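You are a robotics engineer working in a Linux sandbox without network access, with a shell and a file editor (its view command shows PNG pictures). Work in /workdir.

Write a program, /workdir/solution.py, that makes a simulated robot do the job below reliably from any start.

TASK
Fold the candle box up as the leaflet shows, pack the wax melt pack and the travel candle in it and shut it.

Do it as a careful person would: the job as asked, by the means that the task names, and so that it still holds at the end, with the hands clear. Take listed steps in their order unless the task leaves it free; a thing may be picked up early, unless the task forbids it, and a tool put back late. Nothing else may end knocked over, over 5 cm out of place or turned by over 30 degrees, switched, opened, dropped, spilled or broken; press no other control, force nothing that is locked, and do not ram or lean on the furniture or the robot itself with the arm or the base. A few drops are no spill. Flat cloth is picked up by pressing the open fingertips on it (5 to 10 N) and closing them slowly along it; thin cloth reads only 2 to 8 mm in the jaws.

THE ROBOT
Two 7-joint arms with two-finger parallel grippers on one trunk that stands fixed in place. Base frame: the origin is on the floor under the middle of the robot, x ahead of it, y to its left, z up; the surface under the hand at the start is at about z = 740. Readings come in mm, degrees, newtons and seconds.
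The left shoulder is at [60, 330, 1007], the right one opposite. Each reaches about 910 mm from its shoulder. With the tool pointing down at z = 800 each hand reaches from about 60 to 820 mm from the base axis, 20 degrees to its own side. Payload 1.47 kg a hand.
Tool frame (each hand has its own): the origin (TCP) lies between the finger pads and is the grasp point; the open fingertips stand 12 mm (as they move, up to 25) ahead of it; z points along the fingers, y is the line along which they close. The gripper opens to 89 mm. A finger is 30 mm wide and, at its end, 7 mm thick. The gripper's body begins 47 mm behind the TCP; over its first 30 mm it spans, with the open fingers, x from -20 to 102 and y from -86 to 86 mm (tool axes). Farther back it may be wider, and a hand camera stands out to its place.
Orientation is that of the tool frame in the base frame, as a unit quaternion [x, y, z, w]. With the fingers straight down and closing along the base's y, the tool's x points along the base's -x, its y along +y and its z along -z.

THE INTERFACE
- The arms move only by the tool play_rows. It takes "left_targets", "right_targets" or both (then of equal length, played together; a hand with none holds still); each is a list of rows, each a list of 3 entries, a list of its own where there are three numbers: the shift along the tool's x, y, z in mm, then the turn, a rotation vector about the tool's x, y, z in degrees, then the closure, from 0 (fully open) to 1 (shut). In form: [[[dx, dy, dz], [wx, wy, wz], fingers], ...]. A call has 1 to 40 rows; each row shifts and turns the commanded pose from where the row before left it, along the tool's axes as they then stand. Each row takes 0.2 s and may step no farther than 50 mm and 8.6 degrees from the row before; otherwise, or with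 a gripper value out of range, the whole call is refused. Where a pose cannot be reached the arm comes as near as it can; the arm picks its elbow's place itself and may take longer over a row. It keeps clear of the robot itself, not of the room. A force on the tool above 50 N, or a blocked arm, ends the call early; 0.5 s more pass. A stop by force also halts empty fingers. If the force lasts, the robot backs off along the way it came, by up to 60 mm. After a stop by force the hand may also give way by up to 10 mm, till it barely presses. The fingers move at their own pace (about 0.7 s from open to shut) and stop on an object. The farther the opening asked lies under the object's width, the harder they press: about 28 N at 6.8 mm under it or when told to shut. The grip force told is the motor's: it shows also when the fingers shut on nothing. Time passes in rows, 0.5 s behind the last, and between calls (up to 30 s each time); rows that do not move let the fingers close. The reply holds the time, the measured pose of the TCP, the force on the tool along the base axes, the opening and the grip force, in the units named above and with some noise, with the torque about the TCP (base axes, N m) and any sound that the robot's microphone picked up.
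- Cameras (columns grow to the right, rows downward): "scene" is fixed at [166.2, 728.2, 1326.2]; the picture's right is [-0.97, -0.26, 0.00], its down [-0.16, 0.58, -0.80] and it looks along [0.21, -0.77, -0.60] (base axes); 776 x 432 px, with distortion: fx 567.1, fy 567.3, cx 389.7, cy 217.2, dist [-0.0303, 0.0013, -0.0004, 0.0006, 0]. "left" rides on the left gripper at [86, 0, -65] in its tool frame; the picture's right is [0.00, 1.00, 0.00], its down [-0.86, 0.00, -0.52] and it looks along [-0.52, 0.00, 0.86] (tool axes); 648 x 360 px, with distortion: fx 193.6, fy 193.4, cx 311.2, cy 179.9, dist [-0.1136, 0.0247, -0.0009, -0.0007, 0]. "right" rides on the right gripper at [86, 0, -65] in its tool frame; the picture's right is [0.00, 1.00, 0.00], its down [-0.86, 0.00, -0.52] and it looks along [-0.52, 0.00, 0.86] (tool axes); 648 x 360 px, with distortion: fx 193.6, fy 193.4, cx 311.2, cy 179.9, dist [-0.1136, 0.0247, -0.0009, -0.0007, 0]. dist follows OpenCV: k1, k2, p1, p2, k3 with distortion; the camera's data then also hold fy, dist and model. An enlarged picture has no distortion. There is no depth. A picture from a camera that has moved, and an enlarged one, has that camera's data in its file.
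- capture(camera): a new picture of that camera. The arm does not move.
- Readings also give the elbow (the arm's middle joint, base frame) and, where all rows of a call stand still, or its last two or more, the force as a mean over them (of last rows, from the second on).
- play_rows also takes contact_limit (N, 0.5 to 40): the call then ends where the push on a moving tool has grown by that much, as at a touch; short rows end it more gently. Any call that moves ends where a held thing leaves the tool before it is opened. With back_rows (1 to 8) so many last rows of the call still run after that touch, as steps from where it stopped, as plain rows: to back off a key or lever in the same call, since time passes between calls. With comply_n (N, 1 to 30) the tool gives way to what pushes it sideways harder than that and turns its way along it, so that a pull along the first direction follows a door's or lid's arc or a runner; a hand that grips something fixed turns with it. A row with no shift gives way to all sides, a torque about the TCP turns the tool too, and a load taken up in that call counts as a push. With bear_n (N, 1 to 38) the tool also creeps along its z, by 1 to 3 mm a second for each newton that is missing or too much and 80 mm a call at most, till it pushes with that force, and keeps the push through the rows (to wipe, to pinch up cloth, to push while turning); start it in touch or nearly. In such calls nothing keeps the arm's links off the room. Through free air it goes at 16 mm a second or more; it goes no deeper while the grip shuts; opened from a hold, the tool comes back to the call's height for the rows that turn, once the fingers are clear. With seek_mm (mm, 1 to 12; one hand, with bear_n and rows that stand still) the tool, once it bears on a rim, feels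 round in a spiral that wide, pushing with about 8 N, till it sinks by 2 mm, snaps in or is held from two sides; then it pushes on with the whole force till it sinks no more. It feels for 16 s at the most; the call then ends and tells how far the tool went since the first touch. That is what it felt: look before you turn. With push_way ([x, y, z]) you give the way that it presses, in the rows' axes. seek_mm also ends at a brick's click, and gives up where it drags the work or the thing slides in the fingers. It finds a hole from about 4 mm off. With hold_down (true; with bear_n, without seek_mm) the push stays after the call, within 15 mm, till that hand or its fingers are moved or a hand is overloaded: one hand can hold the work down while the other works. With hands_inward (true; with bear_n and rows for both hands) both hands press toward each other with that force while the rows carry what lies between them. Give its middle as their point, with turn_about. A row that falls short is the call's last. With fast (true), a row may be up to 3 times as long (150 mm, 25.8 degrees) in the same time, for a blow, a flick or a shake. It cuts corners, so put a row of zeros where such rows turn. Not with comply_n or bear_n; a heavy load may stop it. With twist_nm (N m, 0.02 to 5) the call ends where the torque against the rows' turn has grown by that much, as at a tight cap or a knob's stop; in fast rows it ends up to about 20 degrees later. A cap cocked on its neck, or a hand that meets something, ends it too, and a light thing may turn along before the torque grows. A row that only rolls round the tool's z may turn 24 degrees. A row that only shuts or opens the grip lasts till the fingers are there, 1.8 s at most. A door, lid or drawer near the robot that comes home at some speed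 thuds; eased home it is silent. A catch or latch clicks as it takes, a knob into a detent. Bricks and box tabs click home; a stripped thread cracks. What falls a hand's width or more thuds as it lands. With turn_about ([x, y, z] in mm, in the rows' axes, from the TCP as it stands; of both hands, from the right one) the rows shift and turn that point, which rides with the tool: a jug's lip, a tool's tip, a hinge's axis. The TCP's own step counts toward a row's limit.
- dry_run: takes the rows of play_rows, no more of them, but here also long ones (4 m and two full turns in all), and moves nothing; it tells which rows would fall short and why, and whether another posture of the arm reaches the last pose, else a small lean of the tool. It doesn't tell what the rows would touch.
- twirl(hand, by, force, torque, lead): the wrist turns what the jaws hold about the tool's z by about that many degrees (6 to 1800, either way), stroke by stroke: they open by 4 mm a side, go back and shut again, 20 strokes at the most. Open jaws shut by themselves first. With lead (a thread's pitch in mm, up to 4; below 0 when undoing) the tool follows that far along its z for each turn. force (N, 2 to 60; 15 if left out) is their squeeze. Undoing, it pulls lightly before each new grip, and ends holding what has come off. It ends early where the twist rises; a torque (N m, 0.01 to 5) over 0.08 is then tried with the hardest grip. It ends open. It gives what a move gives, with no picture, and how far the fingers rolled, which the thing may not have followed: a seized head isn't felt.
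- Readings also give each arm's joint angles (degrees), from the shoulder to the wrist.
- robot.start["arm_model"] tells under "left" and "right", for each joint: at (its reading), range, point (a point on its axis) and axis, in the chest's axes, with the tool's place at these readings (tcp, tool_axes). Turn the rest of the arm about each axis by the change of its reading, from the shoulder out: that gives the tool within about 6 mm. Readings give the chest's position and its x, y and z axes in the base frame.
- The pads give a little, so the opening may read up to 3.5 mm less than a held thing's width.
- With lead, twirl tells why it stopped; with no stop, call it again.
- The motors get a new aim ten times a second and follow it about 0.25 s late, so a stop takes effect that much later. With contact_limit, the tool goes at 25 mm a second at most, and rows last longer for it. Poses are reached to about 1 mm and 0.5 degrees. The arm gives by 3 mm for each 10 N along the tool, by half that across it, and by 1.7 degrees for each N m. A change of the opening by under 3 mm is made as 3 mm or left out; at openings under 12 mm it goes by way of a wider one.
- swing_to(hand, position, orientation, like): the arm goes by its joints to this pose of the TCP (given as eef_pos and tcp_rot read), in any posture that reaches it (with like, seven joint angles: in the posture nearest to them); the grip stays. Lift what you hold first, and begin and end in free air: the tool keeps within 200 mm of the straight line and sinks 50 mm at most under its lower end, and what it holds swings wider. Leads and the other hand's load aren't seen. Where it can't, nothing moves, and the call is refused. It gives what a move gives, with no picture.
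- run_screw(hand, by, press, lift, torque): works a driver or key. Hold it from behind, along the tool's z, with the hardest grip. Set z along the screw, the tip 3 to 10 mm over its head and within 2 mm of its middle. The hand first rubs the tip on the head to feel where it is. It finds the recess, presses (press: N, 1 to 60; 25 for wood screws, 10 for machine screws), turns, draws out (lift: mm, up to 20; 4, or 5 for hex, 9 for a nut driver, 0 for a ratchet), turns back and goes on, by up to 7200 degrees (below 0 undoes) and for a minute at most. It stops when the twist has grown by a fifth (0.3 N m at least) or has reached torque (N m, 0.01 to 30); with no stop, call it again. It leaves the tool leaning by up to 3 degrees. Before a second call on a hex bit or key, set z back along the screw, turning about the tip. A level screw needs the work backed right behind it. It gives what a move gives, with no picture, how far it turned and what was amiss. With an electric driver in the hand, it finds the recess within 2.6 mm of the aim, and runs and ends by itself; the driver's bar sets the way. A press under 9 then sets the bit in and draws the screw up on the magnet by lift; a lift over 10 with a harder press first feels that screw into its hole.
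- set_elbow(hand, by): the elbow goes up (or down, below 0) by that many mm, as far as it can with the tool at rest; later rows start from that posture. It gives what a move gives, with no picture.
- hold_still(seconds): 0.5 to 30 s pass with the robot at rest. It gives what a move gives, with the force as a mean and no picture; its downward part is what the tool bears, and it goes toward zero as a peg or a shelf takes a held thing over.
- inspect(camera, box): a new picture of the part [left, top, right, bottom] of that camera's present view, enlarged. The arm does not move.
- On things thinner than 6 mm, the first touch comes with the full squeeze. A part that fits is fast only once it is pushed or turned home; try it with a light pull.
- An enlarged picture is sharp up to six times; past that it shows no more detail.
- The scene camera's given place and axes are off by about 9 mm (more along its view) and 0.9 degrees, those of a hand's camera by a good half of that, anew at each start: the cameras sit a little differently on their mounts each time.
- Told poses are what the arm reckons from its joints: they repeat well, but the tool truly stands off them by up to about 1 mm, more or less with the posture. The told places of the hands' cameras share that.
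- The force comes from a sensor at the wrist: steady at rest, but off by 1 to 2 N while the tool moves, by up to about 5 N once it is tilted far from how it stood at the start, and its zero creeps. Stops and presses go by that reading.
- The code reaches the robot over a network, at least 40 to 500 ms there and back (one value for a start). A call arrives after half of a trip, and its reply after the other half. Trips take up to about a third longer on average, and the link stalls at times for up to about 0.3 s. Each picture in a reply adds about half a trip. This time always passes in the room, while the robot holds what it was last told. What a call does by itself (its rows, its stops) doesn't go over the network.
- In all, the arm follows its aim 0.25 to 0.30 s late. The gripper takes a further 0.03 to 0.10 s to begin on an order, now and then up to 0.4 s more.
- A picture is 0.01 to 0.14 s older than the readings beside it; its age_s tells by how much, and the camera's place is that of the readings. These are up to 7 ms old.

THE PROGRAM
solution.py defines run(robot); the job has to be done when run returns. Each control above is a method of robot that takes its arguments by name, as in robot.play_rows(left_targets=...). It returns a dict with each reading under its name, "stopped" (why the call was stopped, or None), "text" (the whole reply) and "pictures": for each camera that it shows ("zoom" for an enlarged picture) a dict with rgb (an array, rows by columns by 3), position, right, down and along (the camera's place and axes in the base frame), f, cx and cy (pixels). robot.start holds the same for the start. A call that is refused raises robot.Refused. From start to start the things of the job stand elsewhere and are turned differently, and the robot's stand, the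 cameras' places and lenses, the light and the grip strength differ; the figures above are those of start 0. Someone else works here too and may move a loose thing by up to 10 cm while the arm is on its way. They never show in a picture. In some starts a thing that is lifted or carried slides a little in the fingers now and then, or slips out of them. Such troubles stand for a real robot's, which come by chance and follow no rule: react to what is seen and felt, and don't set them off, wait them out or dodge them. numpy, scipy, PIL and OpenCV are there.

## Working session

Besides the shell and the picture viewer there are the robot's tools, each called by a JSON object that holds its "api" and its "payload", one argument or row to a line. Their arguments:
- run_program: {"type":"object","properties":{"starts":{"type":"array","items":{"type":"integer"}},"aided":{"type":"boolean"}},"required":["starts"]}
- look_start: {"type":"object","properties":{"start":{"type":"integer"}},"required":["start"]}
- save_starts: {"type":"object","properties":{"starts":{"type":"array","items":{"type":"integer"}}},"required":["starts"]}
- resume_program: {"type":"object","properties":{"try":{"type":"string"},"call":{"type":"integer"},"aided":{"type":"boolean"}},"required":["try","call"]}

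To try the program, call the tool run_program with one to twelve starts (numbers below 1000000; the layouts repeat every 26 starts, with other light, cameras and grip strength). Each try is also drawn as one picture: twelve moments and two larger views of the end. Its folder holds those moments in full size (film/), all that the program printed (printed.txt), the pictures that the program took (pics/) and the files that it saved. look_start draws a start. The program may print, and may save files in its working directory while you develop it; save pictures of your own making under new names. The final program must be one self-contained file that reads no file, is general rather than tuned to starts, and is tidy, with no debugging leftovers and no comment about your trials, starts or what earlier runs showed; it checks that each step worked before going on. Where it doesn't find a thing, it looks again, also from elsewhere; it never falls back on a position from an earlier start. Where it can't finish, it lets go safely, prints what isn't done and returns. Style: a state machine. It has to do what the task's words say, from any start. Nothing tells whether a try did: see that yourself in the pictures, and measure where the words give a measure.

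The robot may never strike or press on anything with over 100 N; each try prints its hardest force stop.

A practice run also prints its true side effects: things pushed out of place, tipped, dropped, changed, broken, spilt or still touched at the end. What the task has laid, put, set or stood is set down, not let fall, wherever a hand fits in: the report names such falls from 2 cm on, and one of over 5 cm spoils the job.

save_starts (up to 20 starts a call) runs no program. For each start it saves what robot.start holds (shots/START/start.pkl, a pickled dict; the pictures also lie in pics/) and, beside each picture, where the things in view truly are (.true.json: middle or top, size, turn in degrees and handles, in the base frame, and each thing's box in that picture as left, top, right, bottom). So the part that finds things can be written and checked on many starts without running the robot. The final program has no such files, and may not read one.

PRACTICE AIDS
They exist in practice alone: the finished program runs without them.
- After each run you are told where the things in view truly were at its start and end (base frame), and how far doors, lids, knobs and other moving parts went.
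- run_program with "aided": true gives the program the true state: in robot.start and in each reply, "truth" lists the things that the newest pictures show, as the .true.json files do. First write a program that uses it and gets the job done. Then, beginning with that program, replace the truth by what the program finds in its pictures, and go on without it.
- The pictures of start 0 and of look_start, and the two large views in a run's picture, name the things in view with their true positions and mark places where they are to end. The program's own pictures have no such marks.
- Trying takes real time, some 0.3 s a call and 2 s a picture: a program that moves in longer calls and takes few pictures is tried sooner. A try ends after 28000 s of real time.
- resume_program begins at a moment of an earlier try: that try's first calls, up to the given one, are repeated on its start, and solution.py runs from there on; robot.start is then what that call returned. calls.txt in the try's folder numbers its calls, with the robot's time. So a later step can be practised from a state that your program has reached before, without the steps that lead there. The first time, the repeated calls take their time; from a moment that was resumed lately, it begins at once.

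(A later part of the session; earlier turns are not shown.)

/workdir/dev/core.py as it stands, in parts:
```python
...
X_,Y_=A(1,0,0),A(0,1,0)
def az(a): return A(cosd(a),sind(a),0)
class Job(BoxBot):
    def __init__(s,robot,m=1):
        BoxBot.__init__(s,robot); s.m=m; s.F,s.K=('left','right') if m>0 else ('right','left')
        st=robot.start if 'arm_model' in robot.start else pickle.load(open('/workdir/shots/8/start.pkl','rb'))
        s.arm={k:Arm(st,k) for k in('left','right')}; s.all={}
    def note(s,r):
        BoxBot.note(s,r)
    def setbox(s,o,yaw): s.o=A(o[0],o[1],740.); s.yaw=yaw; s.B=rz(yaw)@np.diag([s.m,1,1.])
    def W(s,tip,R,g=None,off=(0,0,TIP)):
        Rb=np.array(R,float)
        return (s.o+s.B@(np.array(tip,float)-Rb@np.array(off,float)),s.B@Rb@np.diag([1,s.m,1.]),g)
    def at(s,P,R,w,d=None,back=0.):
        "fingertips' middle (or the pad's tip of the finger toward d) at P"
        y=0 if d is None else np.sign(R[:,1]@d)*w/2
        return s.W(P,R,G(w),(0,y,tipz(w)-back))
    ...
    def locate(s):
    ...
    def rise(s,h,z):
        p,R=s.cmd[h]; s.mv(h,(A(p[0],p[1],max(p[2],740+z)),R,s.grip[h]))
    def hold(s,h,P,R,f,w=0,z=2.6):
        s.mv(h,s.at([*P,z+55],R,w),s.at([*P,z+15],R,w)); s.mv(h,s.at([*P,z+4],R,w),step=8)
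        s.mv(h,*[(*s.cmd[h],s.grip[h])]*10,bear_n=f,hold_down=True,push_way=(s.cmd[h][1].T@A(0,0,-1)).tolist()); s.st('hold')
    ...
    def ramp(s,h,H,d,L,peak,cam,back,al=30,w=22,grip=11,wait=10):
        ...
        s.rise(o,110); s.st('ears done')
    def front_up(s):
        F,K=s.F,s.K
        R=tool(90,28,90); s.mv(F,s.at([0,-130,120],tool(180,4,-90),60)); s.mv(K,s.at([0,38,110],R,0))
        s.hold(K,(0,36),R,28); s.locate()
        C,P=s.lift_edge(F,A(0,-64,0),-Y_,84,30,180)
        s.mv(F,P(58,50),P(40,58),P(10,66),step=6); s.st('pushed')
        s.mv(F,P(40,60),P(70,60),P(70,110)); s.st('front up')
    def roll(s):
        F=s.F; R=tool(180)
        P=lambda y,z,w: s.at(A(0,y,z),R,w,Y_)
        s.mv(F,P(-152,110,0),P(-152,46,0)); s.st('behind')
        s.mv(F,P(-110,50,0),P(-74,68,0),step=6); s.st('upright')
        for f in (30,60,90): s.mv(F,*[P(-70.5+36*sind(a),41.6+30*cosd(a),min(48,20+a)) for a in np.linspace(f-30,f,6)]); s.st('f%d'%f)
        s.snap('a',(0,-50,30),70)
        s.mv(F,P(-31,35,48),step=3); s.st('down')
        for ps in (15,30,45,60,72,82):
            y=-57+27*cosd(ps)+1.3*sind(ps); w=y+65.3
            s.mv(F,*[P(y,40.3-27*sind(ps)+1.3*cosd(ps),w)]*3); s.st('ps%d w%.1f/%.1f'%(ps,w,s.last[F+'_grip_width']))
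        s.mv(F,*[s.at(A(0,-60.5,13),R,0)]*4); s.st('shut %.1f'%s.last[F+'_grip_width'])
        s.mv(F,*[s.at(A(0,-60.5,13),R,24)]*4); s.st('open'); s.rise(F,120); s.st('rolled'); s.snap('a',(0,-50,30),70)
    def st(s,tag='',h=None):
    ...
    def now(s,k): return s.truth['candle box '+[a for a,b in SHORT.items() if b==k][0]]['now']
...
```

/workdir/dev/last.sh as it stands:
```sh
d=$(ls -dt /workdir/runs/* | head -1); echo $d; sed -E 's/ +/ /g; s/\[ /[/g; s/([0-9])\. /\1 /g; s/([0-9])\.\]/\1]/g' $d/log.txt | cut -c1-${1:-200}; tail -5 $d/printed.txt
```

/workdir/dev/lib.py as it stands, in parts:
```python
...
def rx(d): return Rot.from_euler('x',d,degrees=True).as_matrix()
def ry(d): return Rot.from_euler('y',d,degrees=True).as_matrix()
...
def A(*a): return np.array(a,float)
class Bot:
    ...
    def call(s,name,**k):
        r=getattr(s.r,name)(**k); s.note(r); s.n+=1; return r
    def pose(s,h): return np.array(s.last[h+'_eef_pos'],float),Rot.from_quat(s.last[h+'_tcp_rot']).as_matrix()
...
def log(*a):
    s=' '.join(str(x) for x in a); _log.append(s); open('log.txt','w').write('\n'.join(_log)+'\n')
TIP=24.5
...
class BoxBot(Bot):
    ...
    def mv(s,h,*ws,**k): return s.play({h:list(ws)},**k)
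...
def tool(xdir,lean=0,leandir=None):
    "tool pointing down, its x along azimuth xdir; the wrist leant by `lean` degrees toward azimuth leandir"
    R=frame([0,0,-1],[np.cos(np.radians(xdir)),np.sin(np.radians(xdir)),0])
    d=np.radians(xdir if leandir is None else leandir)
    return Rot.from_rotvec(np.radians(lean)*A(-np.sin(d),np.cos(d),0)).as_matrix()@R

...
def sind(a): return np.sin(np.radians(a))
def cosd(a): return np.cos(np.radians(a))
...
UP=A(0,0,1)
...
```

```bash
sh /workdir/dev/last.sh 230
```

```text
/workdir/runs/029_start8
locate [432 8.5] 180.1 6
#5 edge z0=0.3 r=6.7 f=8.3 F[-0.4 -8.1 4 ] K[5.7 4.2 26.6] RBE=83 LBE=83 LFE=83 RFE=82 RS=78 LS=78 
#6 pressed [-1.1 -145.5 -0.9] F[3.4 -8.4 14.2] K[5 4.2 27.6] 
#8 lifted 12 0.5 F[-2.1 -8.4 0.9] K[5.2 4.4 27.9] WT=7 IW=6 FW=5 
#9 lifted 20 0.9 F[-1.4 -7.3 1.5] K[4.9 4.5 27.8] IW=10 WT=11 FW=9 box[-2 0 0 1 0] 
#10 lifted 36 -44.3 K[4.6 4.1 27.5] FW=1 WT=0 IW=-1 box[-2 0 0 1 0] 
#11 rest 0.6 K[4.5 4.1 27.7] box[-2 0 0 1 0] 
#14 edge z0=0.5 r=5.5 f=7.4 F[-0.6 -7 3.4] K[3.5 3.7 27 ] box[-2 0 0 1 0] 
#15 pressed [-0.8 -145.5 -0.8] F[3.6 -8.2 13.3] K[3 3.5 26.5] box[-2 0 0 1 0] 
#17 lifted 12 1.0 F[-2 -5.9 0.5] K[3.2 3.9 26.9] WT=7 IW=5 FW=6 box[-2 0 0 1 0] 
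#18 lifted 20 1.0 F[-0.2 -6.1 1.1] K[2.9 3.9 26.8] IW=9 WT=11 FW=10 box[-2 0 0 1 0] 
#19 lifted 36 -46.8 K[2.6 3.8 26.8] FW=0 WT=0 IW=-1 box[-2 0 0 1 0] 
#20 rest 0.2 K[2.6 3.6 26.6] box[-3 0 0 1 0] 
#23 edge z0=-0.1 r=5.5 f=7.4 F[-0.6 -7.1 2.9] K[2.7 4 28.2] box[-3 0 0 1 0] 
#24 pressed [-0.5 -145.2 -1.4] F[6.7 -8.6 21.9] K[2 3.6 27.6] box[-3 0 0 1 0] 
#26 lifted 12 0.9 F[-2.2 -6.3 0.8] K[2.4 4.1 28.4] WT=7 IW=5 FW=5 box[-3 0 0 1 0] 
#27 lifted 20 0.9 F[-1.6 -6.3 1.1] K[2.2 4.1 28.2] IW=9 WT=11 FW=10 box[-3 0 0 1 0] 
#28 lifted 36 -45.4 K[2.1 4.2 28.2] FW=0 WT=0 IW=-1 box[-3 0 0 1 0] 
#29 rest 0.3 K[2 4 28] box[-3 0 0 1 0] 
```

```bash
cd /workdir; python3 - <<'E'
s=open('dev/core.py').read()
a=s.index("    def front_up"); b=s.index("    def roll")
s=s[:a]+'''    def front_up(s):
        F,K=s.F,s.K
        RF=tool(180,20,-90); s.mv(F,s.at([0,-120,110],RF,0))
        def P(u,w,tau=0):
            T=rx(tau); H=A(0,-64,1.3); n=A(sind(12),0,cosd(12))
            return s.at(H+T@(A(69,20,1.3)+u*n-H),T@ry(12)@tool(90,18,90),w)
        s.mv(K,P(90,26)); s.hold(F,(0,-100),RF,18); s.locate()
        s.mv(K,P(48,26)); s.mv(K,P(19,26),step=10); s.mv(K,P(19,0)); s.st('pinched %.1f'%s.last[K+'_grip_width'])
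        s.mv(K,*[P(19,0,t) for t in np.arange(3,31,3)],*[P(19,0,30)]*8); s.st('lifted')
        s.mv(K,*[P(19,0,t) for t in np.arange(27,9,-3)]); s.rise(F,70); s.mv(K,P(19,0,5),P(19,0),P(19,0)); s.mv(K,P(19,26)); s.mv(K,P(90,26)); s.st('precreased')
        R=tool(90,28,90); s.mv(F,s.at([0,-140,90],tool(180,30,-90),26)); s.mv(K,s.at([0,38,110],R,0))
        s.hold(K,(0,36),R,28); s.locate()
        s.ramp(F,A(0,-64,1.3),-Y_,83,105,180,50,w=26,wait=.5)
'''+s[b:]
open('dev/core.py','w').write(s)
E
cat > solution.py <<'E'
import sys; sys.path.insert(0,'/workdir/dev')
from core import *
def run(robot):
    s=Job(robot); s.locate(); s.rise(s.K,110)
    s.front_up()
    if s.now('FW')>15: s.roll()
E
```

```text
(no output)
```

{"api": "resume_program", "payload": {
  "try": "026_start8",
  "call": 108,
  "aided": true
}}

```text
start 8: the program ran to its end; ended at 393 s after 49 calls; force stops 0; side effects: candle box is still touched; candle box inner is still touched; picture: runs/030_start8/film.png
truly, at the start (base frame, mm): candle box middle [436.0, -4.0, 741.0], turned 170.0 degrees; wax melt pack middle [610.0, -216.0, 752.0], turned 137.0 degrees; candle box inside top [436.0, -6.0, 743.0], turned 170.0 degrees; travel candle middle [617.0, 73.0, 754.0], turned -82.0 degrees; candle box lid middle [407.0, -164.0, 741.0], turned to -0.0 degrees (shut 90.0, open 0.0); candle box lid flap middle [393.0, -237.0, 741.0], turned to 0.0 degrees (shut 90.0, open 0.0); candle box left lid wing middle [484.0, -181.0, 741.0], turned to 0.0 degrees (shut 90.0, open 0.0); candle box right lid wing middle [329.0, -152.0, 741.0], turned to 0.0 degrees (shut 90.0, open 0.0); candle box back wall middle [421.0, -87.0, 741.0], turned to -0.0 degrees (shut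 90.0, open 0.0); candle box left back ear middle [508.0, -102.0, 741.0], turned to 0.0 degrees (shut 90.0, open 0.0); yellow t-shirt middle [440.0, 286.0, 768.0], its own corners (two of the hem, then the upper outer ends) [[377.0, 304.0, 742.0], [406.0, 217.0, 742.0], [436.0, 190.0, 741.0], [396.0, 368.0, 741.0]], the middle of its top edge [540.0, 265.0, 742.0], 20% lying open; candle box right back ear middle [334.0, -70.0, 741.0], turned to 0.0 degrees (shut 90.0, open 0.0); candle box inner wall middle [459.0, 123.0, 741.0], turned to 0.0 degrees (shut 90.0, open 0.0); candle box wall top middle [455.0, 101.0, 741.0], turned to 0.0 degrees (shut 90.0, open 0.0); candle box right front ear middle [364.0, 95.0, 741.0], turned to -0.0 degrees (shut 90.0, open 0.0); candle box front wall middle [451.0, 78.0, 741.0], turned to -0.0 degrees (shut 90.0, open 0.0)
truly, at the end (base frame, mm): candle box middle [436.0, 12.0, 741.0], turned -179.0 degrees; wax melt pack middle [610.0, -216.0, 752.0], turned 137.0 degrees; candle box inside top [436.0, 10.0, 743.0], turned -179.0 degrees; travel candle middle [617.0, 73.0, 754.0], turned -82.0 degrees; candle box inner wall middle [435.0, 81.0, 804.0], turned to 1.7 degrees (shut 90.0, open 0.0); candle box back wall middle [437.0, -72.0, 742.0], turned to 0.1 degrees (shut 90.0, open 0.0); candle box wall top middle [435.0, 86.0, 782.0], turned to 28.5 degrees (shut 90.0, open 0.0); candle box left back ear middle [492.0, -51.0, 768.0], turned to 82.5 degrees (shut 90.0, open 0.0); candle box right back ear middle [381.0, -52.0, 768.0], turned to 82.7 degrees (shut 90.0, open 0.0); candle box front wall middle [435.0, 82.0, 760.0], turned to 74.0 degrees (shut 90.0, open 0.0); candle box right front ear middle [381.0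, 73.0, 769.0], turned to 86.8 degrees (shut 90.0, open 0.0); candle box left front ear middle [489.0, 75.0, 769.0], turned to 86.7 degrees (shut 90.0, open 0.0); candle box left side middle [512.0, 13.0, 760.0], turned to 67.9 degrees (shut 90.0, open 0.0); candle box right side middle [359.0, 11.0, 760.0], turned to 67.6 degrees (shut 90.0, open 0.0); candle box lid middle [438.0, -150.0, 742.0], turned to -0.1 degrees (shut 90.0, open 0.0); candle box left lid wing middle [517.0, -152.0, 742.0], turned to 1.4 degrees (shut 90.0, open 0.0)
truly, parts that move: candle box lid turns from 90 (shut) to 0 (open) degrees: -0 at the start, -0.1 to -0 on the way, -0.1 at the end; candle box lid flap turns from 90 (shut) to 0 (open) degrees: 0 at the start, 0 to 0 on the way, 0 at the end; candle box left lid wing turns from 90 (shut) to 0 (open) degrees: 0 at the start, 0 to 1.4 on the way, 1.4 at the end; candle box right lid wing turns from 90 (shut) to 0 (open) degrees: 0 at the start, 0 to 1.3 on the way, 1.3 at the end; candle box back wall turns from 90 (shut) to 0 (open) degrees: -0 at the start, -0.3 to 1.3 on the way, 0.1 at the end; candle box left back ear turns from 90 (shut) to 0 (open) degrees: 0 at the start, 0 to 82.6 on the way, 82.5 at the end; candle box right back ear turns from 90 (shut) to 0 (open) degrees: 0 at the start, 0 to 82.7 on the way, 82.7 at the end; candle box inner wall turns from 90 (shut) to 0 (open) degrees: 0 at the start, 0 to 14.3 on the way, 1.7 at the end
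```

```bash
sh /workdir/dev/last.sh 230
```

```text
/workdir/runs/030_start8
locate [432 8.5] 180.1 6
#7 hold F[5.6 -2.5 18.5] LFE=83 RFE=82 RS=78 RBE=83 LS=78 LBE=83 
locate [433 8] 180.0 5
#11 pinched 3.1 F[5.3 -1 17.6] K[-4 0.2 1.2] 
#12 lifted F[4.8 -1.4 17.4] K[0.8 14 12.1] FW=28 box[2 -7 31 -1 28] 
#17 precreased FW=10 box[3 -1 1 0 0] 
#22 hold K[7.1 5.2 28.9] box[1 -2 0 0 0] 
locate [432.1 10.3] 180.3 6
#27 peak F[-0.5 -4.5 0.5] K[4.2 4 28.6] IW=10 WT=14 FW=98 RFE=131 LFE=126 LS=75 RS=76 box[-2 -1 0 0 0] 
#28 held F[-0.3 -3.5 0.4] K[4.1 4 28.6] LS=72 box[-2 -1 0 0 0] 
#31 folded K[3.1 3.4 28 ] IW=2 WT=1 LS=71 RS=74 FW=52 RFE=83 LFE=83 box[-3 -2 0 0 0] 
#32 behind K[2.7 3.1 27.5] box[-3 -2 0 1 0] 
#33 upright F[-0 -1.6 -0.5] K[2.5 2.8 27.5] IW=4 WT=5 FW=92 RFE=95 LFE=94 box[-3 -2 0 1 0] 
#34 f30 F[0.8 -1.7 3.6] K[2.1 2.7 26.9] IW=12 WT=14 FW=98 RFE=119 LFE=115 RS=72 box[-3 -2 0 1 0] 
#35 f60 F[-0.3 -1.3 3.7] K[1.9 2.6 26.9] WT=35 FW=99 RFE=122 LFE=120 LS=68 RS=69 box[-3 -2 0 1 0] 
#36 f90 F[-0.3 1.4 7.4] K[1.8 2.6 26.8] WT=47 IW=14 RFE=127 LFE=127 box[-3 -2 0 1 0] 
#39 down F[-0.4 0.8 5.2] K[1.7 2.5 26.8] WT=49 IW=10 RFE=125 LFE=125 box[-3 -2 0 1 0] 
#40 ps15 w34.7/38.1 F[-0.4 -3 4.1] K[1.6 2.6 26.8] IW=8 WT=47 RFE=127 box[-3 -2 0 1 0] 
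#41 ps30 w32.3/36.0 F[0.5 -3.9 8 ] K[1.5 2.6 26.6] WT=44 IW=6 FW=103 RFE=140 LFE=138 box[-3 -2 0 1 0] 
#42 ps45 w28.3/33.2 F[1.6 -4.1 12.9] K[1.3 2.6 26.4] WT=40 IW=4 FW=105 LFE=145 RFE=147 LS=67 RS=67 box[-3 -2 0 1 0] 
#43 ps60 w22.9/30.8 F[1.7 -3.3 15.8] K[1.2 2.6 26.3] WT=43 FW=107 LFE=149 RFE=149 LS=65 RS=65 box[-3 -2 0 1 0] 
#44 ps72 w17.9/30.8 F[3.8 -0.9 20.6] K[2.4 2.6 28.4] LFE=146 RFE=146 box[-3 -2 0 1 0] 
#45 ps82 w13.3/30.8 F[2.6 1.9 21 ] K[2.3 2.5 28.2] LFE=142 RFE=142 box[-3 -2 0 1 0] 
#46 shut 31.5 F[3.1 2.9 21 ] K[2.2 2.5 28.1] WT=49 FW=103 LFE=133 RFE=133 RS=64 box[-4 -2 0 1 0] 
#47 open F[0.8 2.3 19.2] K[2.1 2.3 28.2] WT=51 FW=101 LFE=130 RFE=130 LS=67 RS=67 box[-4 -2 0 1 0] 
#48 rolled K[2.3 2.6 28.6] IW=2 WT=28 FW=74 RFE=87 LFE=87 box[-4 -2 0 1 0] stopped in row 3 (left hand): the held thing left the tool; the commanded pose is now the measured one
```

```bash
cd /workdir; ls runs/030_start8/film runs/030_start8/pics; sed -n '118,122p' runs/030_start8/calls.txt
```

```text
runs/030_start8/film:
00_291s.png
01_294s.png
02_294s.png
03_306s.png
04_322s.png
05_335s.png
06_335s.png
07_353s.png
08_372s.png
09_373s.png
10_373s.png
11_393s.png

runs/030_start8/pics:
143_scene.json
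143_scene.png
150_scene.json
150_scene.png
166_scene.json
166_scene.png
182_scene.json
182_scene.png
183_zoom.json
183_zoom.png
194_zoom.json
194_zoom.png
118 309.2 s play_rows
119 310.8 s play_rows
120 315.4 s play_rows
121 317.6 s play_rows
122 319.0 s play_rows
```

View /workdir/runs/030_start8/film.png

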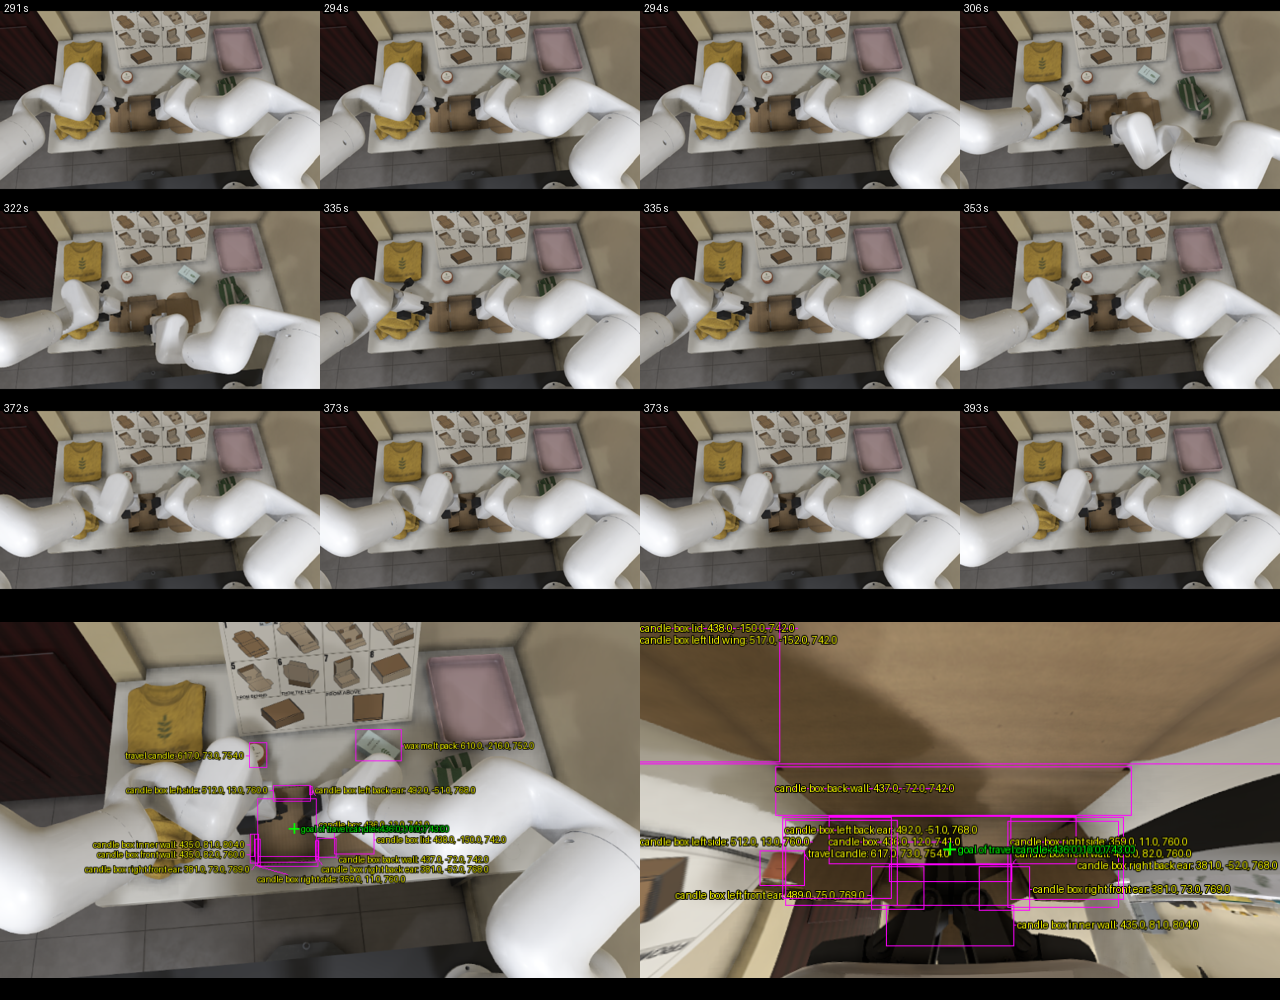

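```bash
cd /workdir; python3 -c "
import cv2,numpy as np
a=[cv2.imread('runs/030_start8/pics/%s_zoom.png'%n) for n in(183,194)]
cv2.imwrite('/tmp/v.png',np.hstack([cv2.resize(x,None,fx=.8,fy=.8) for x in a]))"
```

```text
(no output)
```

View /tmp/v.png

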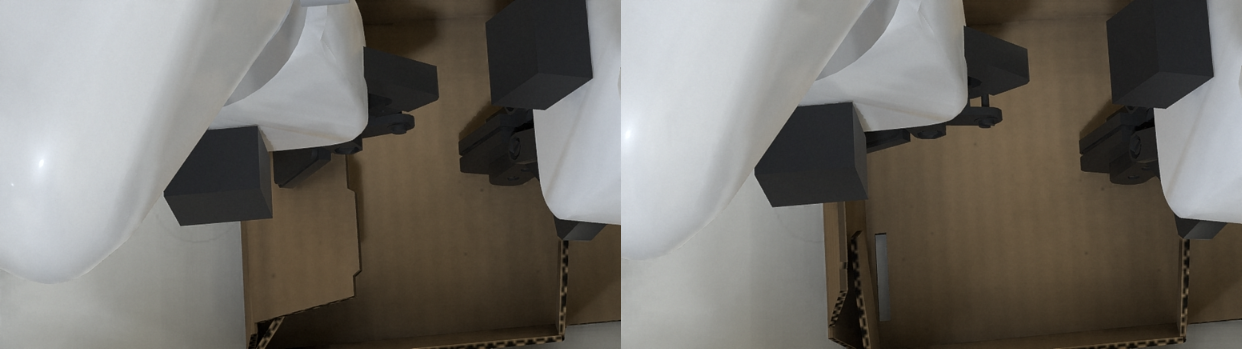

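```bash
cd /workdir; python3 - <<'E'
s=open('dev/core.py').read()
s=s.replace("""        s.mv(K,*[P(19,0,t) for t in np.arange(3,31,3)],*[P(19,0,30)]*8); s.st('lifted')
""","""        for t in (10,20,30): s.mv(K,P(19,0,t),P(19,0,t),P(19,0,t),ang=3); s.st('lifted')
""")
s=s.replace("s.mv(F,s.at([0,-140,90],tool(180,30,-90),26))","s.mv(F,s.at([0,-140,90],tool(180,15,-90),40))")
s=s.replace("""        s.ramp(F,A(0,-64,1.3),-Y_,83,105,180,50,w=26,wait=.5)
""","""    def curl(s):
        F=s.F; P=lambda p,al,w=40: s.at(p,tool(180,al,-90),w,-Y_)
        s.mv(F,P(A(0,-155,50),15),P(A(0,-155,14),15)); s.mv(F,P(A(0,-155,3.5),15),P(A(0,-146,3.5),15),step=4); s.st('under')
        for a,b,al,low,pre in((13,8,12,10,2),(17,18,6,11,3),(22,40,0,12,3),(26,64,0,14,1)):
            p=flap(a,b,38,1.3)-low*UP+(pre+low*np.tan(np.radians(al)))*Y_
            s.mv(F,P(p,al),step=3); s.st('%d,%d'%(a,b))
        for a,b in((30,80),(35,96),(40,112)):
            s.mv(F,P(flap(a,b,24,1.3)+2*Y_,0,30),step=3); s.st('%d,%d'%(a,b))
        s.call('hold_still',seconds=5); s.st('held')
        s.mv(F,P(flap(30,80,26,2),0,30),P(A(0,-112,48),0,30),P(A(0,-112,100),0,30),step=10); s.st('curled')
""")
s=s.replace("class Job(","""def flap(phi,rho,r,out=0.,share=.6):
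    e=lambda a: A(0,-cosd(a),sind(a))
    return A(0,-64,1.3)+39*e(phi)+7*e(phi+share*rho)+r*e(phi+rho)+out*e(phi+rho-90)
class Job(""")
a=s.index("    def roll"); b=s.index("        s.mv(F,P(-31,35,48)")
s=s[:a]+'''    def roll(s):
        F=s.F; R=tool(180)
        P=lambda y,z,w: s.at(A(0,y,z),R,w,Y_)
        s.mv(F,P(-135,100,0),P(-135,48,0)); s.st('behind')
        for a,b,w in((30,72,0),(45,84,10),(60,88,25),(74,88,40),(85,90,48)):
            p=flap(a,b,27,1.3); s.mv(F,P(p[1]-6.5*sind(a+b)+1,p[2],w),step=3); s.st('%d,%d'%(a,b))
'''+s[b:]
open('dev/core.py','w').write(s)
E
cat > solution.py <<'E'
import sys; sys.path.insert(0,'/workdir/dev')
from core import *
def run(robot):
    s=Job(robot); s.locate(); s.rise(s.K,110)
    s.front_up(); s.curl()
    if s.now('WT')+s.now('IW')>35: s.locate(); s.roll()
E
```

```text
(no output)
```

{"api": "resume_program", "payload": {
  "try": "026_start8",
  "call": 108,
  "aided": true
}}

```text
start 8: the program ran to its end; ended at 364 s after 36 calls; force stops 1, the hardest at 50 N; side effects: candle box is still touched; picture: runs/031_start8/film.png
truly, at the start (base frame, mm): candle box middle [436.0, -4.0, 741.0], turned 170.0 degrees; wax melt pack middle [610.0, -216.0, 752.0], turned 137.0 degrees; candle box inside top [436.0, -6.0, 743.0], turned 170.0 degrees; travel candle middle [617.0, 73.0, 754.0], turned -82.0 degrees; candle box lid middle [407.0, -164.0, 741.0], turned to -0.0 degrees (shut 90.0, open 0.0); candle box lid flap middle [393.0, -237.0, 741.0], turned to 0.0 degrees (shut 90.0, open 0.0); candle box left lid wing middle [484.0, -181.0, 741.0], turned to 0.0 degrees (shut 90.0, open 0.0); candle box right lid wing middle [329.0, -152.0, 741.0], turned to 0.0 degrees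 (shut 90.0, open 0.0); candle box back wall middle [421.0, -87.0, 741.0], turned to -0.0 degrees (shut 90.0, open 0.0); candle box left back ear middle [508.0, -102.0, 741.0], turned to 0.0 degrees (shut 90.0, open 0.0); yellow t-shirt middle [440.0, 286.0, 768.0], its own corners (two of the hem, then the upper outer ends) [[377.0, 304.0, 742.0], [406.0, 217.0, 742.0], [436.0, 190.0, 741.0], [396.0, 368.0, 741.0]], the middle of its top edge [540.0, 265.0, 742.0], 20% lying open; candle box right back ear middle [334.0, -70.0, 741.0], turned to 0.0 degrees (shut 90.0, open 0.0); candle box inner wall middle [459.0, 123.0, 741.0], turned to 0.0 degrees (shut 90.0, open 0.0); candle box wall top middle [455.0, 101.0, 741.0], turned to 0.0 degrees (shut 90.0, open 0.0); candle box right front ear middle [364.0, 95.0, 741.0], turned to -0.0 degrees (shut 90.0, open 0.0); candle box front wall middle [451.0, 78.0, 741.0], turned to -0.0 degrees (shut 90.0, open 0.0)
truly, at the end (base frame, mm): candle box middle [435.0, 13.0, 741.0], turned -179.0 degrees; wax melt pack middle [610.0, -216.0, 752.0], turned 137.0 degrees; candle box inside top [435.0, 11.0, 743.0], turned -179.0 degrees; travel candle middle [617.0, 73.0, 754.0], turned -82.0 degrees; candle box back wall middle [436.0, -71.0, 742.0], turned to 0.0 degrees (shut 90.0, open 0.0); candle box left back ear middle [487.0, -50.0, 765.0], turned to 82.5 degrees (shut 90.0, open 0.0); candle box right back ear middle [384.0, -51.0, 765.0], turned to 82.7 degrees (shut 90.0, open 0.0); candle box inner wall middle [433.0, 121.0, 790.0], turned to 1.4 degrees (shut 90.0, open 0.0); candle box wall top middle [434.0, 106.0, 773.0], turned to 1.4 degrees (shut 90.0, open 0.0); candle box left side middle [508.0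, 14.0, 761.0], turned to 77.7 degrees (shut 90.0, open 0.0); candle box right side middle [361.0, 12.0, 761.0], turned to 77.0 degrees (shut 90.0, open 0.0); candle box front wall middle [434.0, 91.0, 756.0], turned to 47.1 degrees (shut 90.0, open 0.0); candle box right front ear middle [384.0, 76.0, 766.0], turned to 83.2 degrees (shut 90.0, open 0.0); candle box left front ear middle [484.0, 77.0, 766.0], turned to 83.5 degrees (shut 90.0, open 0.0); candle box lid middle [437.0, -149.0, 742.0], turned to -0.0 degrees (shut 90.0, open 0.0); candle box left lid wing middle [516.0, -151.0, 742.0], turned to 1.4 degrees (shut 90.0, open 0.0)
truly, parts that move: candle box lid turns from 90 (shut) to 0 (open) degrees: -0 at the start, -0 to 0.1 on the way, -0 at the end; candle box lid flap turns from 90 (shut) to 0 (open) degrees: 0 at the start, 0 to 0 on the way, 0 at the end; candle box left lid wing turns from 90 (shut) to 0 (open) degrees: 0 at the start, 0 to 1.4 on the way, 1.4 at the end; candle box right lid wing turns from 90 (shut) to 0 (open) degrees: 0 at the start, 0 to 1.3 on the way, 1.3 at the end; candle box back wall turns from 90 (shut) to 0 (open) degrees: -0 at the start, -0.3 to 1.4 on the way, 0 at the end; candle box left back ear turns from 90 (shut) to 0 (open) degrees: 0 at the start, 0 to 82.6 on the way, 82.5 at the end; candle box right back ear turns from 90 (shut) to 0 (open) degrees: 0 at the start, 0 to 82.7 on the way, 82.7 at the end; candle box inner wall turns from 90 (shut) to 0 (open) degrees: 0 at the start, 0 to 13.1 on the way, 1.4 at the end
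```

```bash
sh /workdir/dev/last.sh 230 | sed -E 's/K\[[^]]* 2[0-9. ]*\]//'
```

```text
/workdir/runs/031_start8
locate [432 8.5] 180.1 6
#7 hold F[5.6 -2.5 18.5] LFE=83 RFE=82 RS=78 RBE=83 LS=78 LBE=83 
locate [433 8] 180.0 5
#11 pinched 3.1 F[5.6 -1.7 18.8] K[-5.1 -0.5 0 ] 
#12 lifted F[5 -1.3 18.2]  FW=9 box[1 0 10 -1 9] 
#13 lifted F[4.9 -1.8 17.8] K[-1.6 10.1 7 ] FW=19 box[2 -3 21 -1 19] 
#14 lifted F[4.2 -1.8 16.4] K[1.2 15.4 12.8] FW=29 box[2 -7 31 -1 29] 
#19 precreased FW=10 box[4 -2 1 0 0] 
#24 hold  box[2 -4 0 0 0] 
locate [431.7 12 ] 180.5 6
#27 under F[2.6 -6.8 12.6]  
#28 13,8 F[0.1 -3.4 0.6]  FW=13 
#29 17,18 F[0.2 -7.8 2.3]  IW=4 WT=5 FW=18 
#30 22,40 F[0.6 -5 3.2]  IW=13 WT=14 FW=30 
#31 26,64 F[-0.9 -2 0.9]  IW=9 WT=11 FW=53 
#32 30,80 F[0.5 -1.6 0.7]  FW=64 box[-2 -1 0 1 0] 
#33 35,96 F[0.2 -1.3 0.3]  IW=8 WT=9 FW=72 RFE=84 box[-2 -1 0 1 0] 
#34 40,112 F[0.5 -2.1 0.9]  IW=2 WT=4 FW=84 RFE=88 LFE=88 box[-2 -1 0 1 0] 
#35 held F[-0.6 -1.8 0.4]  box[-3 -1 0 1 0] 
#36 curled  WT=1 FW=47 RFE=83 LFE=84 box[-3 -1 0 1 0] 
```

```bash
cd /workdir; sed -n '109,137p' runs/031_start8/calls.txt | cut -c1-150; grep -n "#1[1-9]\|#2[0-7]" runs/031_start8/log.txt | cut -c1-150; cat runs/031_start8/printed.txt | tail -5; ls runs/031_start8/film
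```

```text
109 294.0 s capture
110 295.8 s play_rows
111 297.8 s play_rows
112 299.5 s play_rows
113 301.3 s play_rows
114 302.6 s play_rows
115 305.6 s play_rows
116 306.0 s capture
117 307.8 s play_rows
118 309.4 s play_rows
119 311.0 s play_rows
120 313.2 s play_rows
121 315.4 s play_rows
122 317.6 s play_rows
123 319.7 s play_rows
124 321.2 s play_rows
125 322.9 s play_rows
126 324.7 s play_rows
127 326.2 s play_rows
128 327.6 s play_rows
129 329.4 s play_rows
130 331.4 s play_rows
131 332.5 s play_rows
132 335.5 s play_rows
133 336.0 s capture
134 337.9 s play_rows
135 340.1 s play_rows
136 342.1 s play_rows
137 344.1 s play_rows
4:#11 pinched 3.1 F[ 5.6 -1.7 18.8] K[-5.1 -0.5  0. ]   
5:#12 lifted F[ 5.  -1.3 18.2] K[-3.2  5.8  2.1] FW=9 box[ 1  0 10 -1  9] 
6:#13 lifted F[ 4.9 -1.8 17.8] K[-1.6 10.1  7. ] FW=19 box[ 2 -3 21 -1 19] 
7:#14 lifted F[ 4.2 -1.8 16.4] K[ 1.2 15.4 12.8] FW=29 box[ 2 -7 31 -1 29] 
8:#19 precreased  FW=10 box[ 4 -2  1  0  0] 
9:#24 hold K[ 8.6  6.2 27.6]  box[ 2 -4  0  0  0] 
11:#27 under F[ 2.6 -6.8 12.6] K[ 6.7  4.6 27.6]   
00_291s.png
01_294s.png
02_294s.png
03_306s.png
04_306s.png
05_323s.png
06_323s.png
07_336s.png
08_336s.png
09_354s.png
10_354s.png
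11_364s.png
```

```bash
cd /workdir; python3 - <<'E'
s=open('dev/core.py').read()
s=s.replace("""        p,R=s.cmd[h]; s.mv(h,(A(p[0],p[1],max(p[2],740+z)),R,s.grip[h]))
""","""        p,R=s.cmd[h]; w=(A(p[0],p[1],max(p[2],740+z)),R,s.grip[h]); r=s.mv(h,w,w,w)
        e=s.pose(h)[0]-w[0]
        if np.linalg.norm(e)>2:
            log('resync',h,e,r['stopped'] and r['stopped'][:70]); 
            if r['stopped']: s.mv(h,*[(*s.cmd[h],s.grip[h])]*2)
            s.cmd[h]=(s.pose(h)[0],s.cmd[h][1]); s.mv(h,w)
""")
s=s.replace("s.at([0,-140,90],tool(180,15,-90),40)","s.at([0,-140,90],tool(-90,12,-90),0)")
s=s.replace("""        for t in (10,20,30): s.mv(K,P(19,0,t),P(19,0,t),P(19,0,t),ang=3); s.st('lifted')
""","""        s.mv(K,*[P(19,0,t) for t in np.arange(3,31,3)],*[P(19,0,30)]*4); s.st('lifted')
""")
a=s.index("    def curl"); b=s.index("    def roll")
s=s[:a]+'''    def curl(s):
        F=s.F; P=lambda p,al,up=0: s.W(p,tool(-90,al,-90),1,(-15,0,TIP-up))
        s.mv(F,P(A(0,-157,50),12),P(A(0,-157,18),12)); s.mv(F,P(A(0,-157,7.5),12),P(A(0,-148,7.5),12),step=4); s.st('under')
        for a,b,al,up,pre in((14,6,10,9,1),(18,16,2,10,2.5),(21,28,-14,11,4),(22,45,-22,12,3),(24,64,-22,13,2),(26,86,-22,14,2)):
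            s.mv(F,P(flap(a,b,38,1.3)+pre*Y_,al,up),step=3,ang=4); s.st('%d,%d'%(a,b))
        for a,b,al in((31,100,-15),(38,114,-10)):
            s.mv(F,P(flap(a,b,24,1.3)+2*Y_,al),step=3); s.st('%d,%d'%(a,b))
        s.call('hold_still',seconds=5); s.st('held')
        s.mv(F,P(flap(30,80,26,2),-5),P(A(0,-116,48),0),P(A(0,-116,100),0),step=10); s.st('curled')
'''+s[b:]
open('dev/core.py','w').write(s)
E
```

```text
(no output)
```

{"api": "resume_program", "payload": {
  "try": "026_start8",
  "call": 108,
  "aided": true
}}

```text
start 8: the program ran to its end; ended at 403 s after 56 calls; force stops 0; side effects: candle box is still touched; picture: runs/032_start8/film.png
truly, at the start (base frame, mm): candle box middle [436.0, -4.0, 741.0], turned 170.0 degrees; wax melt pack middle [610.0, -216.0, 752.0], turned 137.0 degrees; candle box inside top [436.0, -6.0, 743.0], turned 170.0 degrees; travel candle middle [617.0, 73.0, 754.0], turned -82.0 degrees; candle box lid middle [407.0, -164.0, 741.0], turned to -0.0 degrees (shut 90.0, open 0.0); candle box lid flap middle [393.0, -237.0, 741.0], turned to 0.0 degrees (shut 90.0, open 0.0); candle box left lid wing middle [484.0, -181.0, 741.0], turned to 0.0 degrees (shut 90.0, open 0.0); candle box right lid wing middle [329.0, -152.0, 741.0], turned to 0.0 degrees (shut 90.0, open 0.0); candle box back wall middle [421.0, -87.0, 741.0], turned to -0.0 degrees (shut 90.0, open 0.0); candle box left back ear middle [508.0, -102.0, 741.0], turned to 0.0 degrees (shut 90.0, open 0.0); yellow t-shirt middle [440.0, 286.0, 768.0], its own corners (two of the hem, then the upper outer ends) [[377.0, 304.0, 742.0], [406.0, 217.0, 742.0], [436.0, 190.0, 741.0], [396.0, 368.0, 741.0]], the middle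 of its top edge [540.0, 265.0, 742.0], 20% lying open; candle box right back ear middle [334.0, -70.0, 741.0], turned to 0.0 degrees (shut 90.0, open 0.0); candle box inner wall middle [459.0, 123.0, 741.0], turned to 0.0 degrees (shut 90.0, open 0.0); candle box wall top middle [455.0, 101.0, 741.0], turned to 0.0 degrees (shut 90.0, open 0.0); candle box right front ear middle [364.0, 95.0, 741.0], turned to -0.0 degrees (shut 90.0, open 0.0); candle box front wall middle [451.0, 78.0, 741.0], turned to -0.0 degrees (shut 90.0, open 0.0)
truly, at the end (base frame, mm): candle box middle [439.0, 12.0, 741.0], turned -179.0 degrees; wax melt pack middle [610.0, -216.0, 752.0], turned 137.0 degrees; candle box inside top [439.0, 10.0, 743.0], turned -179.0 degrees; travel candle middle [617.0, 73.0, 754.0], turned -82.0 degrees; candle box back wall middle [441.0, -72.0, 742.0], turned to 0.0 degrees (shut 90.0, open 0.0); candle box right back ear middle [389.0, -53.0, 765.0], turned to 82.7 degrees (shut 90.0, open 0.0); candle box left back ear middle [491.0, -50.0, 765.0], turned to 82.5 degrees (shut 90.0, open 0.0); candle box right side middle [366.0, 10.0, 761.0], turned to 78.0 degrees (shut 90.0, open 0.0); candle box left side middle [512.0, 14.0, 761.0], turned to 78.1 degrees (shut 90.0, open 0.0); candle box inner wall middle [436.0, 122.0, 774.0], turned to 1.5 degrees (shut 90.0, open 0.0); candle box left front ear middle [487.0, 77.0, 765.0], turned to 83.1 degrees (shut 90.0, open 0.0); candle box right front ear middle [388.0, 75.0, 765.0], turned to 82.4 degrees (shut 90.0, open 0.0); candle box wall top middle [436.0, 116.0, 752.0], turned to 62.4 degrees (shut 90.0, open 0.0); candle box lid middle [442.0, -150.0, 742.0], turned to -0.0 degrees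 (shut 90.0, open 0.0); candle box front wall middle [437.0, 95.0, 745.0], turned to 10.4 degrees (shut 90.0, open 0.0); candle box right lid wing middle [364.0, -155.0, 742.0], turned to 1.2 degrees (shut 90.0, open 0.0)
truly, parts that move: candle box lid turns from 90 (shut) to 0 (open) degrees: -0 at the start, -0 to -0 on the way, -0 at the end; candle box lid flap turns from 90 (shut) to 0 (open) degrees: 0 at the start, 0 to 0 on the way, 0 at the end; candle box left lid wing turns from 90 (shut) to 0 (open) degrees: 0 at the start, 0 to 0 on the way, 0 at the end; candle box right lid wing turns from 90 (shut) to 0 (open) degrees: 0 at the start, 0 to 1.3 on the way, 1.2 at the end; candle box back wall turns from 90 (shut) to 0 (open) degrees: -0 at the start, -0.3 to 1 on the way, 0 at the end; candle box left back ear turns from 90 (shut) to 0 (open) degrees: 0 at the start, 0 to 82.6 on the way, 82.5 at the end; candle box right back ear turns from 90 (shut) to 0 (open) degrees: 0 at the start, 0 to 82.7 on the way, 82.7 at the end; candle box inner wall turns from 90 (shut) to 0 (open) degrees: 0 at the start, 0 to 15 on the way, 1.5 at the end
```

```bash
sh /workdir/dev/last.sh 230 | sed -E 's/K\[[^]]* 2[0-9](\.[0-9])? *\]//'
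```

```text
/workdir/runs/032_start8
locate [432 8.5] 180.1 6
resync right [-0.9 -1.4 -13.3] None
#8 hold F[5.1 -2.5 16.3] LFE=83 RFE=82 RS=78 RBE=83 LS=78 LBE=83 
locate [432.8 8 ] 180.2 5
#12 pinched 2.8 F[6.1 -2.4 18.7] K[-3.1 -0.7 -0.1] 
#13 lifted F[5.5 -2.1 18.1] K[0.3 3.3 2.5] WT=2 FW=26 box[0 -8 32 0 28] 
resync left [-1.3 0.1 -8 ] None
#19 precreased WT=0 FW=10 box[0 -2 1 1 0] 
#24 hold  box[-1 -2 0 0 0] 
locate [434.2 10.3] 180.4 6
#27 under F[-0.3 -0.8 2.5]  
#28 14,6 F[0.7 -5.6 0.9]  FW=12 box[-2 -1 0 1 0] 
#29 18,16 F[0.3 -9.1 2.5]  IW=5 WT=6 FW=16 box[-2 -1 0 1 0] 
#30 21,28 F[0.5 -9.7 5 ]  IW=11 WT=12 FW=18 box[-2 -1 0 1 0] 
#31 22,45 F[-0.3 -6 4.2]  IW=15 WT=32 FW=15 box[-2 0 0 1 0] 
#32 24,64 F[-0.5 -2.8 3 ]  WT=57 FW=14 box[-2 0 0 1 0] 
#33 26,86 F[0.3 -1.7 2.2]  IW=12 WT=85 box[-3 0 0 1 0] 
#34 31,100 F[0.7 -1.7 1.1]  WT=95 FW=19 box[-3 -1 0 1 0] 
#35 38,114 F[0.4 -1.9 1.1]  IW=10 WT=108 FW=22 box[-3 -1 0 1 0] 
#36 held F[-0.3 -1.8 0.8]  box[-3 -1 0 1 0] 
#37 curled  IW=2 WT=62 FW=10 box[-4 -1 0 1 0] 
locate [437.9 11 ] 180.8 6
#39 behind  
#40 30,72  
#41 45,84  
#42 60,88  
#43 74,88  
#44 85,90  
#45 down  
#46 ps15 w34.7/34.6  
#47 ps30 w32.3/31.8  
#48 ps45 w28.3/28.0  
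#49 ps60 w22.9/22.8  
#50 ps72 w17.9/17.8  
#51 ps82 w13.3/12.9  
#52 shut 0.0  
#53 open  
#54 rolled  
```

```bash
cd /workdir; python3 - <<'E'
s=open('dev/core.py').read()
a=s.index("    def roll"); b=s.index("        s.mv(F,P(-31,35,48)")
s=s[:a]+'''    def roll(s):
        F=s.F; R=tool(180)
        P=lambda y,z,w: s.at(A(0,y,z),R,w,Y_)
        s.mv(F,P(-135,100,0),P(-135,38,0)); s.st('behind')
        for a,b,w in((12,70,0),(22,88,0),(36,96,0),(50,98,10),(63,98,25),(75,98,40),(85,96,48)):
            p=flap(a,b,25,1.3,.9); s.mv(F,P(p[1]-6.5+1,p[2],w),step=3); s.st('%d,%d'%(a,b))
'''+s[b:]
s=s.replace("s.mv(F,P(-31,35,48),step=3); s.st('down')","s.mv(F,P(-35,35,46),step=3); s.st('down')")
s=s.replace("y=-57+27*cosd(ps)+1.3*sind(ps)","y=-57+25*cosd(ps)+1.3*sind(ps)").replace("40.3-27*sind(ps)","40.3-25*sind(ps)")
open('dev/core.py','w').write(s)
E
cat > solution.py <<'E'
import sys; sys.path.insert(0,'/workdir/dev')
from core import *
def run(robot):
    s=Job(robot); s.locate(); s.roll()
E
```

```text
(no output)
```

{"api": "resume_program", "payload": {
  "try": "032_start8",
  "call": 145,
  "aided": true
}}

```text
start 8: the program ran to its end; ended at 405 s after 21 calls; force stops 0; side effects: candle box is still touched; picture: runs/033_start8/film.png
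truly, at the start (base frame, mm): candle box middle [436.0, -4.0, 741.0], turned 170.0 degrees; wax melt pack middle [610.0, -216.0, 752.0], turned 137.0 degrees; candle box inside top [436.0, -6.0, 743.0], turned 170.0 degrees; travel candle middle [617.0, 73.0, 754.0], turned -82.0 degrees; candle box lid middle [407.0, -164.0, 741.0], turned to -0.0 degrees (shut 90.0, open 0.0); candle box lid flap middle [393.0, -237.0, 741.0], turned to 0.0 degrees (shut 90.0, open 0.0); candle box left lid wing middle [484.0, -181.0, 741.0], turned to 0.0 degrees (shut 90.0, open 0.0); candle box right lid wing middle [329.0, -152.0, 741.0], turned to 0.0 degrees (shut 90.0, open 0.0); candle box back wall middle [421.0, -87.0, 741.0], turned to -0.0 degrees (shut 90.0, open 0.0); candle box left back ear middle [508.0, -102.0, 741.0], turned to 0.0 degrees (shut 90.0, open 0.0); yellow t-shirt middle [440.0, 286.0, 768.0], its own corners (two of the hem, then the upper outer ends) [[377.0, 304.0, 742.0], [406.0, 217.0, 742.0], [436.0, 190.0, 741.0], [396.0, 368.0, 741.0]], the middle of its top edge [540.0, 265.0, 742.0], 20% lying open; candle box right back ear middle [334.0, -70.0, 741.0], turned to 0.0 degrees (shut 90.0, open 0.0); candle box inner wall middle [459.0, 123.0, 741.0], turned to 0.0 degrees (shut 90.0, open 0.0); candle box wall top middle [455.0, 101.0, 741.0], turned to 0.0 degrees (shut 90.0, open 0.0); candle box right front ear middle [364.0, 95.0, 741.0], turned to -0.0 degrees (shut 90.0, open 0.0); candle box front wall middle [451.0, 78.0, 741.0], turned to -0.0 degrees (shut 90.0, open 0.0)
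truly, at the end (base frame, mm): candle box middle [439.0, 12.0, 741.0], turned -179.0 degrees; wax melt pack middle [610.0, -216.0, 752.0], turned 137.0 degrees; candle box inside top [439.0, 10.0, 743.0], turned -179.0 degrees; travel candle middle [617.0, 73.0, 754.0], turned -82.0 degrees; candle box back wall middle [440.0, -72.0, 742.0], turned to 0.0 degrees (shut 90.0, open 0.0); candle box right back ear middle [388.0, -53.0, 765.0], turned to 82.7 degrees (shut 90.0, open 0.0); candle box left back ear middle [491.0, -51.0, 765.0], turned to 82.5 degrees (shut 90.0, open 0.0); candle box right side middle [365.0, 10.0, 761.0], turned to 76.9 degrees (shut 90.0, open 0.0); candle box left side middle [512.0, 13.0, 761.0], turned to 77.8 degrees (shut 90.0, open 0.0); candle box inner wall middle [436.0, 108.0, 773.0], turned to 1.3 degrees (shut 90.0, open 0.0); candle box right front ear middle [387.0, 74.0, 766.0], turned to 83.2 degrees (shut 90.0, open 0.0); candle box left front ear middle [487.0, 76.0, 766.0], turned to 83.5 degrees (shut 90.0, open 0.0); candle box lid middle [442.0, -150.0, 742.0], turned to -0.0 degrees (shut 90.0, open 0.0); candle box wall top middle [436.0, 114.0, 751.0], turned to 92.7 degrees (shut 90.0, open 0.0); candle box front wall middle [437.0, 95.0, 745.0], turned to 9.3 degrees (shut 90.0, open 0.0); candle box right lid wing middle [363.0, -155.0, 742.0], turned to 1.2 degrees (shut 90.0, open 0.0)
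truly, parts that move: candle box lid turns from 90 (shut) to 0 (open) degrees: -0 at the start, -0 to -0 on the way, -0 at the end; candle box lid flap turns from 90 (shut) to 0 (open) degrees: 0 at the start, 0 to 0 on the way, 0 at the end; candle box left lid wing turns from 90 (shut) to 0 (open) degrees: 0 at the start, 0 to 0 on the way, 0 at the end; candle box right lid wing turns from 90 (shut) to 0 (open) degrees: 0 at the start, 0 to 1.3 on the way, 1.2 at the end; candle box back wall turns from 90 (shut) to 0 (open) degrees: -0 at the start, -0.3 to 1 on the way, 0 at the end; candle box left back ear turns from 90 (shut) to 0 (open) degrees: 0 at the start, 0 to 82.6 on the way, 82.5 at the end; candle box right back ear turns from 90 (shut) to 0 (open) degrees: 0 at the start, 0 to 82.7 on the way, 82.7 at the end; candle box inner wall turns from 90 (shut) to 0 (open) degrees: 0 at the start, 0 to 15 on the way, 1.3 at the end
```

```bash
sh /workdir/dev/last.sh 230 | sed -E 's/K\[[^]]* 2[0-9](\.[0-9])? *\]//'
```

```text
/workdir/runs/033_start8
locate [437.9 11 ] 180.8 6
#2 behind  IW=2 RBE=83 LBE=82 WT=62 FW=10 RS=78 LS=78 RFE=82 LFE=83 
#3 12,70  WT=80 FW=13 
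#4 22,88 F[-0.6 -0.8 0.5]  IW=4 WT=91 FW=16 
#5 36,96 F[-0.5 -1.2 0.6]  WT=101 
#6 50,98 F[0.5 -1.1 0.8]  
#7 63,98 F[0.3 -1.1 1 ]  FW=14 
#8 75,98 F[-0.2 -0.8 1.3]  WT=97 FW=12 
#9 85,96 F[-0.4 -1.3 1.7]  WT=99 
#10 down F[-0.5 -0.9 2 ]  IW=6 WT=115 
#11 ps15 w32.8/33.6 F[0.6 -1.5 1.4]  RFE=95 LFE=95 FW=18 WT=126 
#12 ps30 w30.6/30.4 F[-0.7 -0.4 2.3]  FW=12 WT=135 
#13 ps45 w26.9/26.2 F[-0.2 0.3 3 ]  LFE=98 RFE=98 FW=7 WT=143 
#14 ps60 w21.9/21.7 F[-0.2 0.8 2.6]  LFE=102 RFE=102 WT=149 
#15 ps72 w17.3/17.1 F[-0.1 0.8 2.9]  RFE=104 LFE=104 WT=151 
#16 ps82 w13.1/13.3 F[-0.1 1.1 3 ]  WT=153 
#17 shut 0.0 F[-0.2 -1.4 3 ]  FW=10 WT=157 LFE=113 RFE=113 
#18 open F[0 0.3 1.8]  FW=4 RFE=106 LFE=106 
#19 rolled  IW=1 LFE=84 RFE=83 WT=93 FW=9 
```

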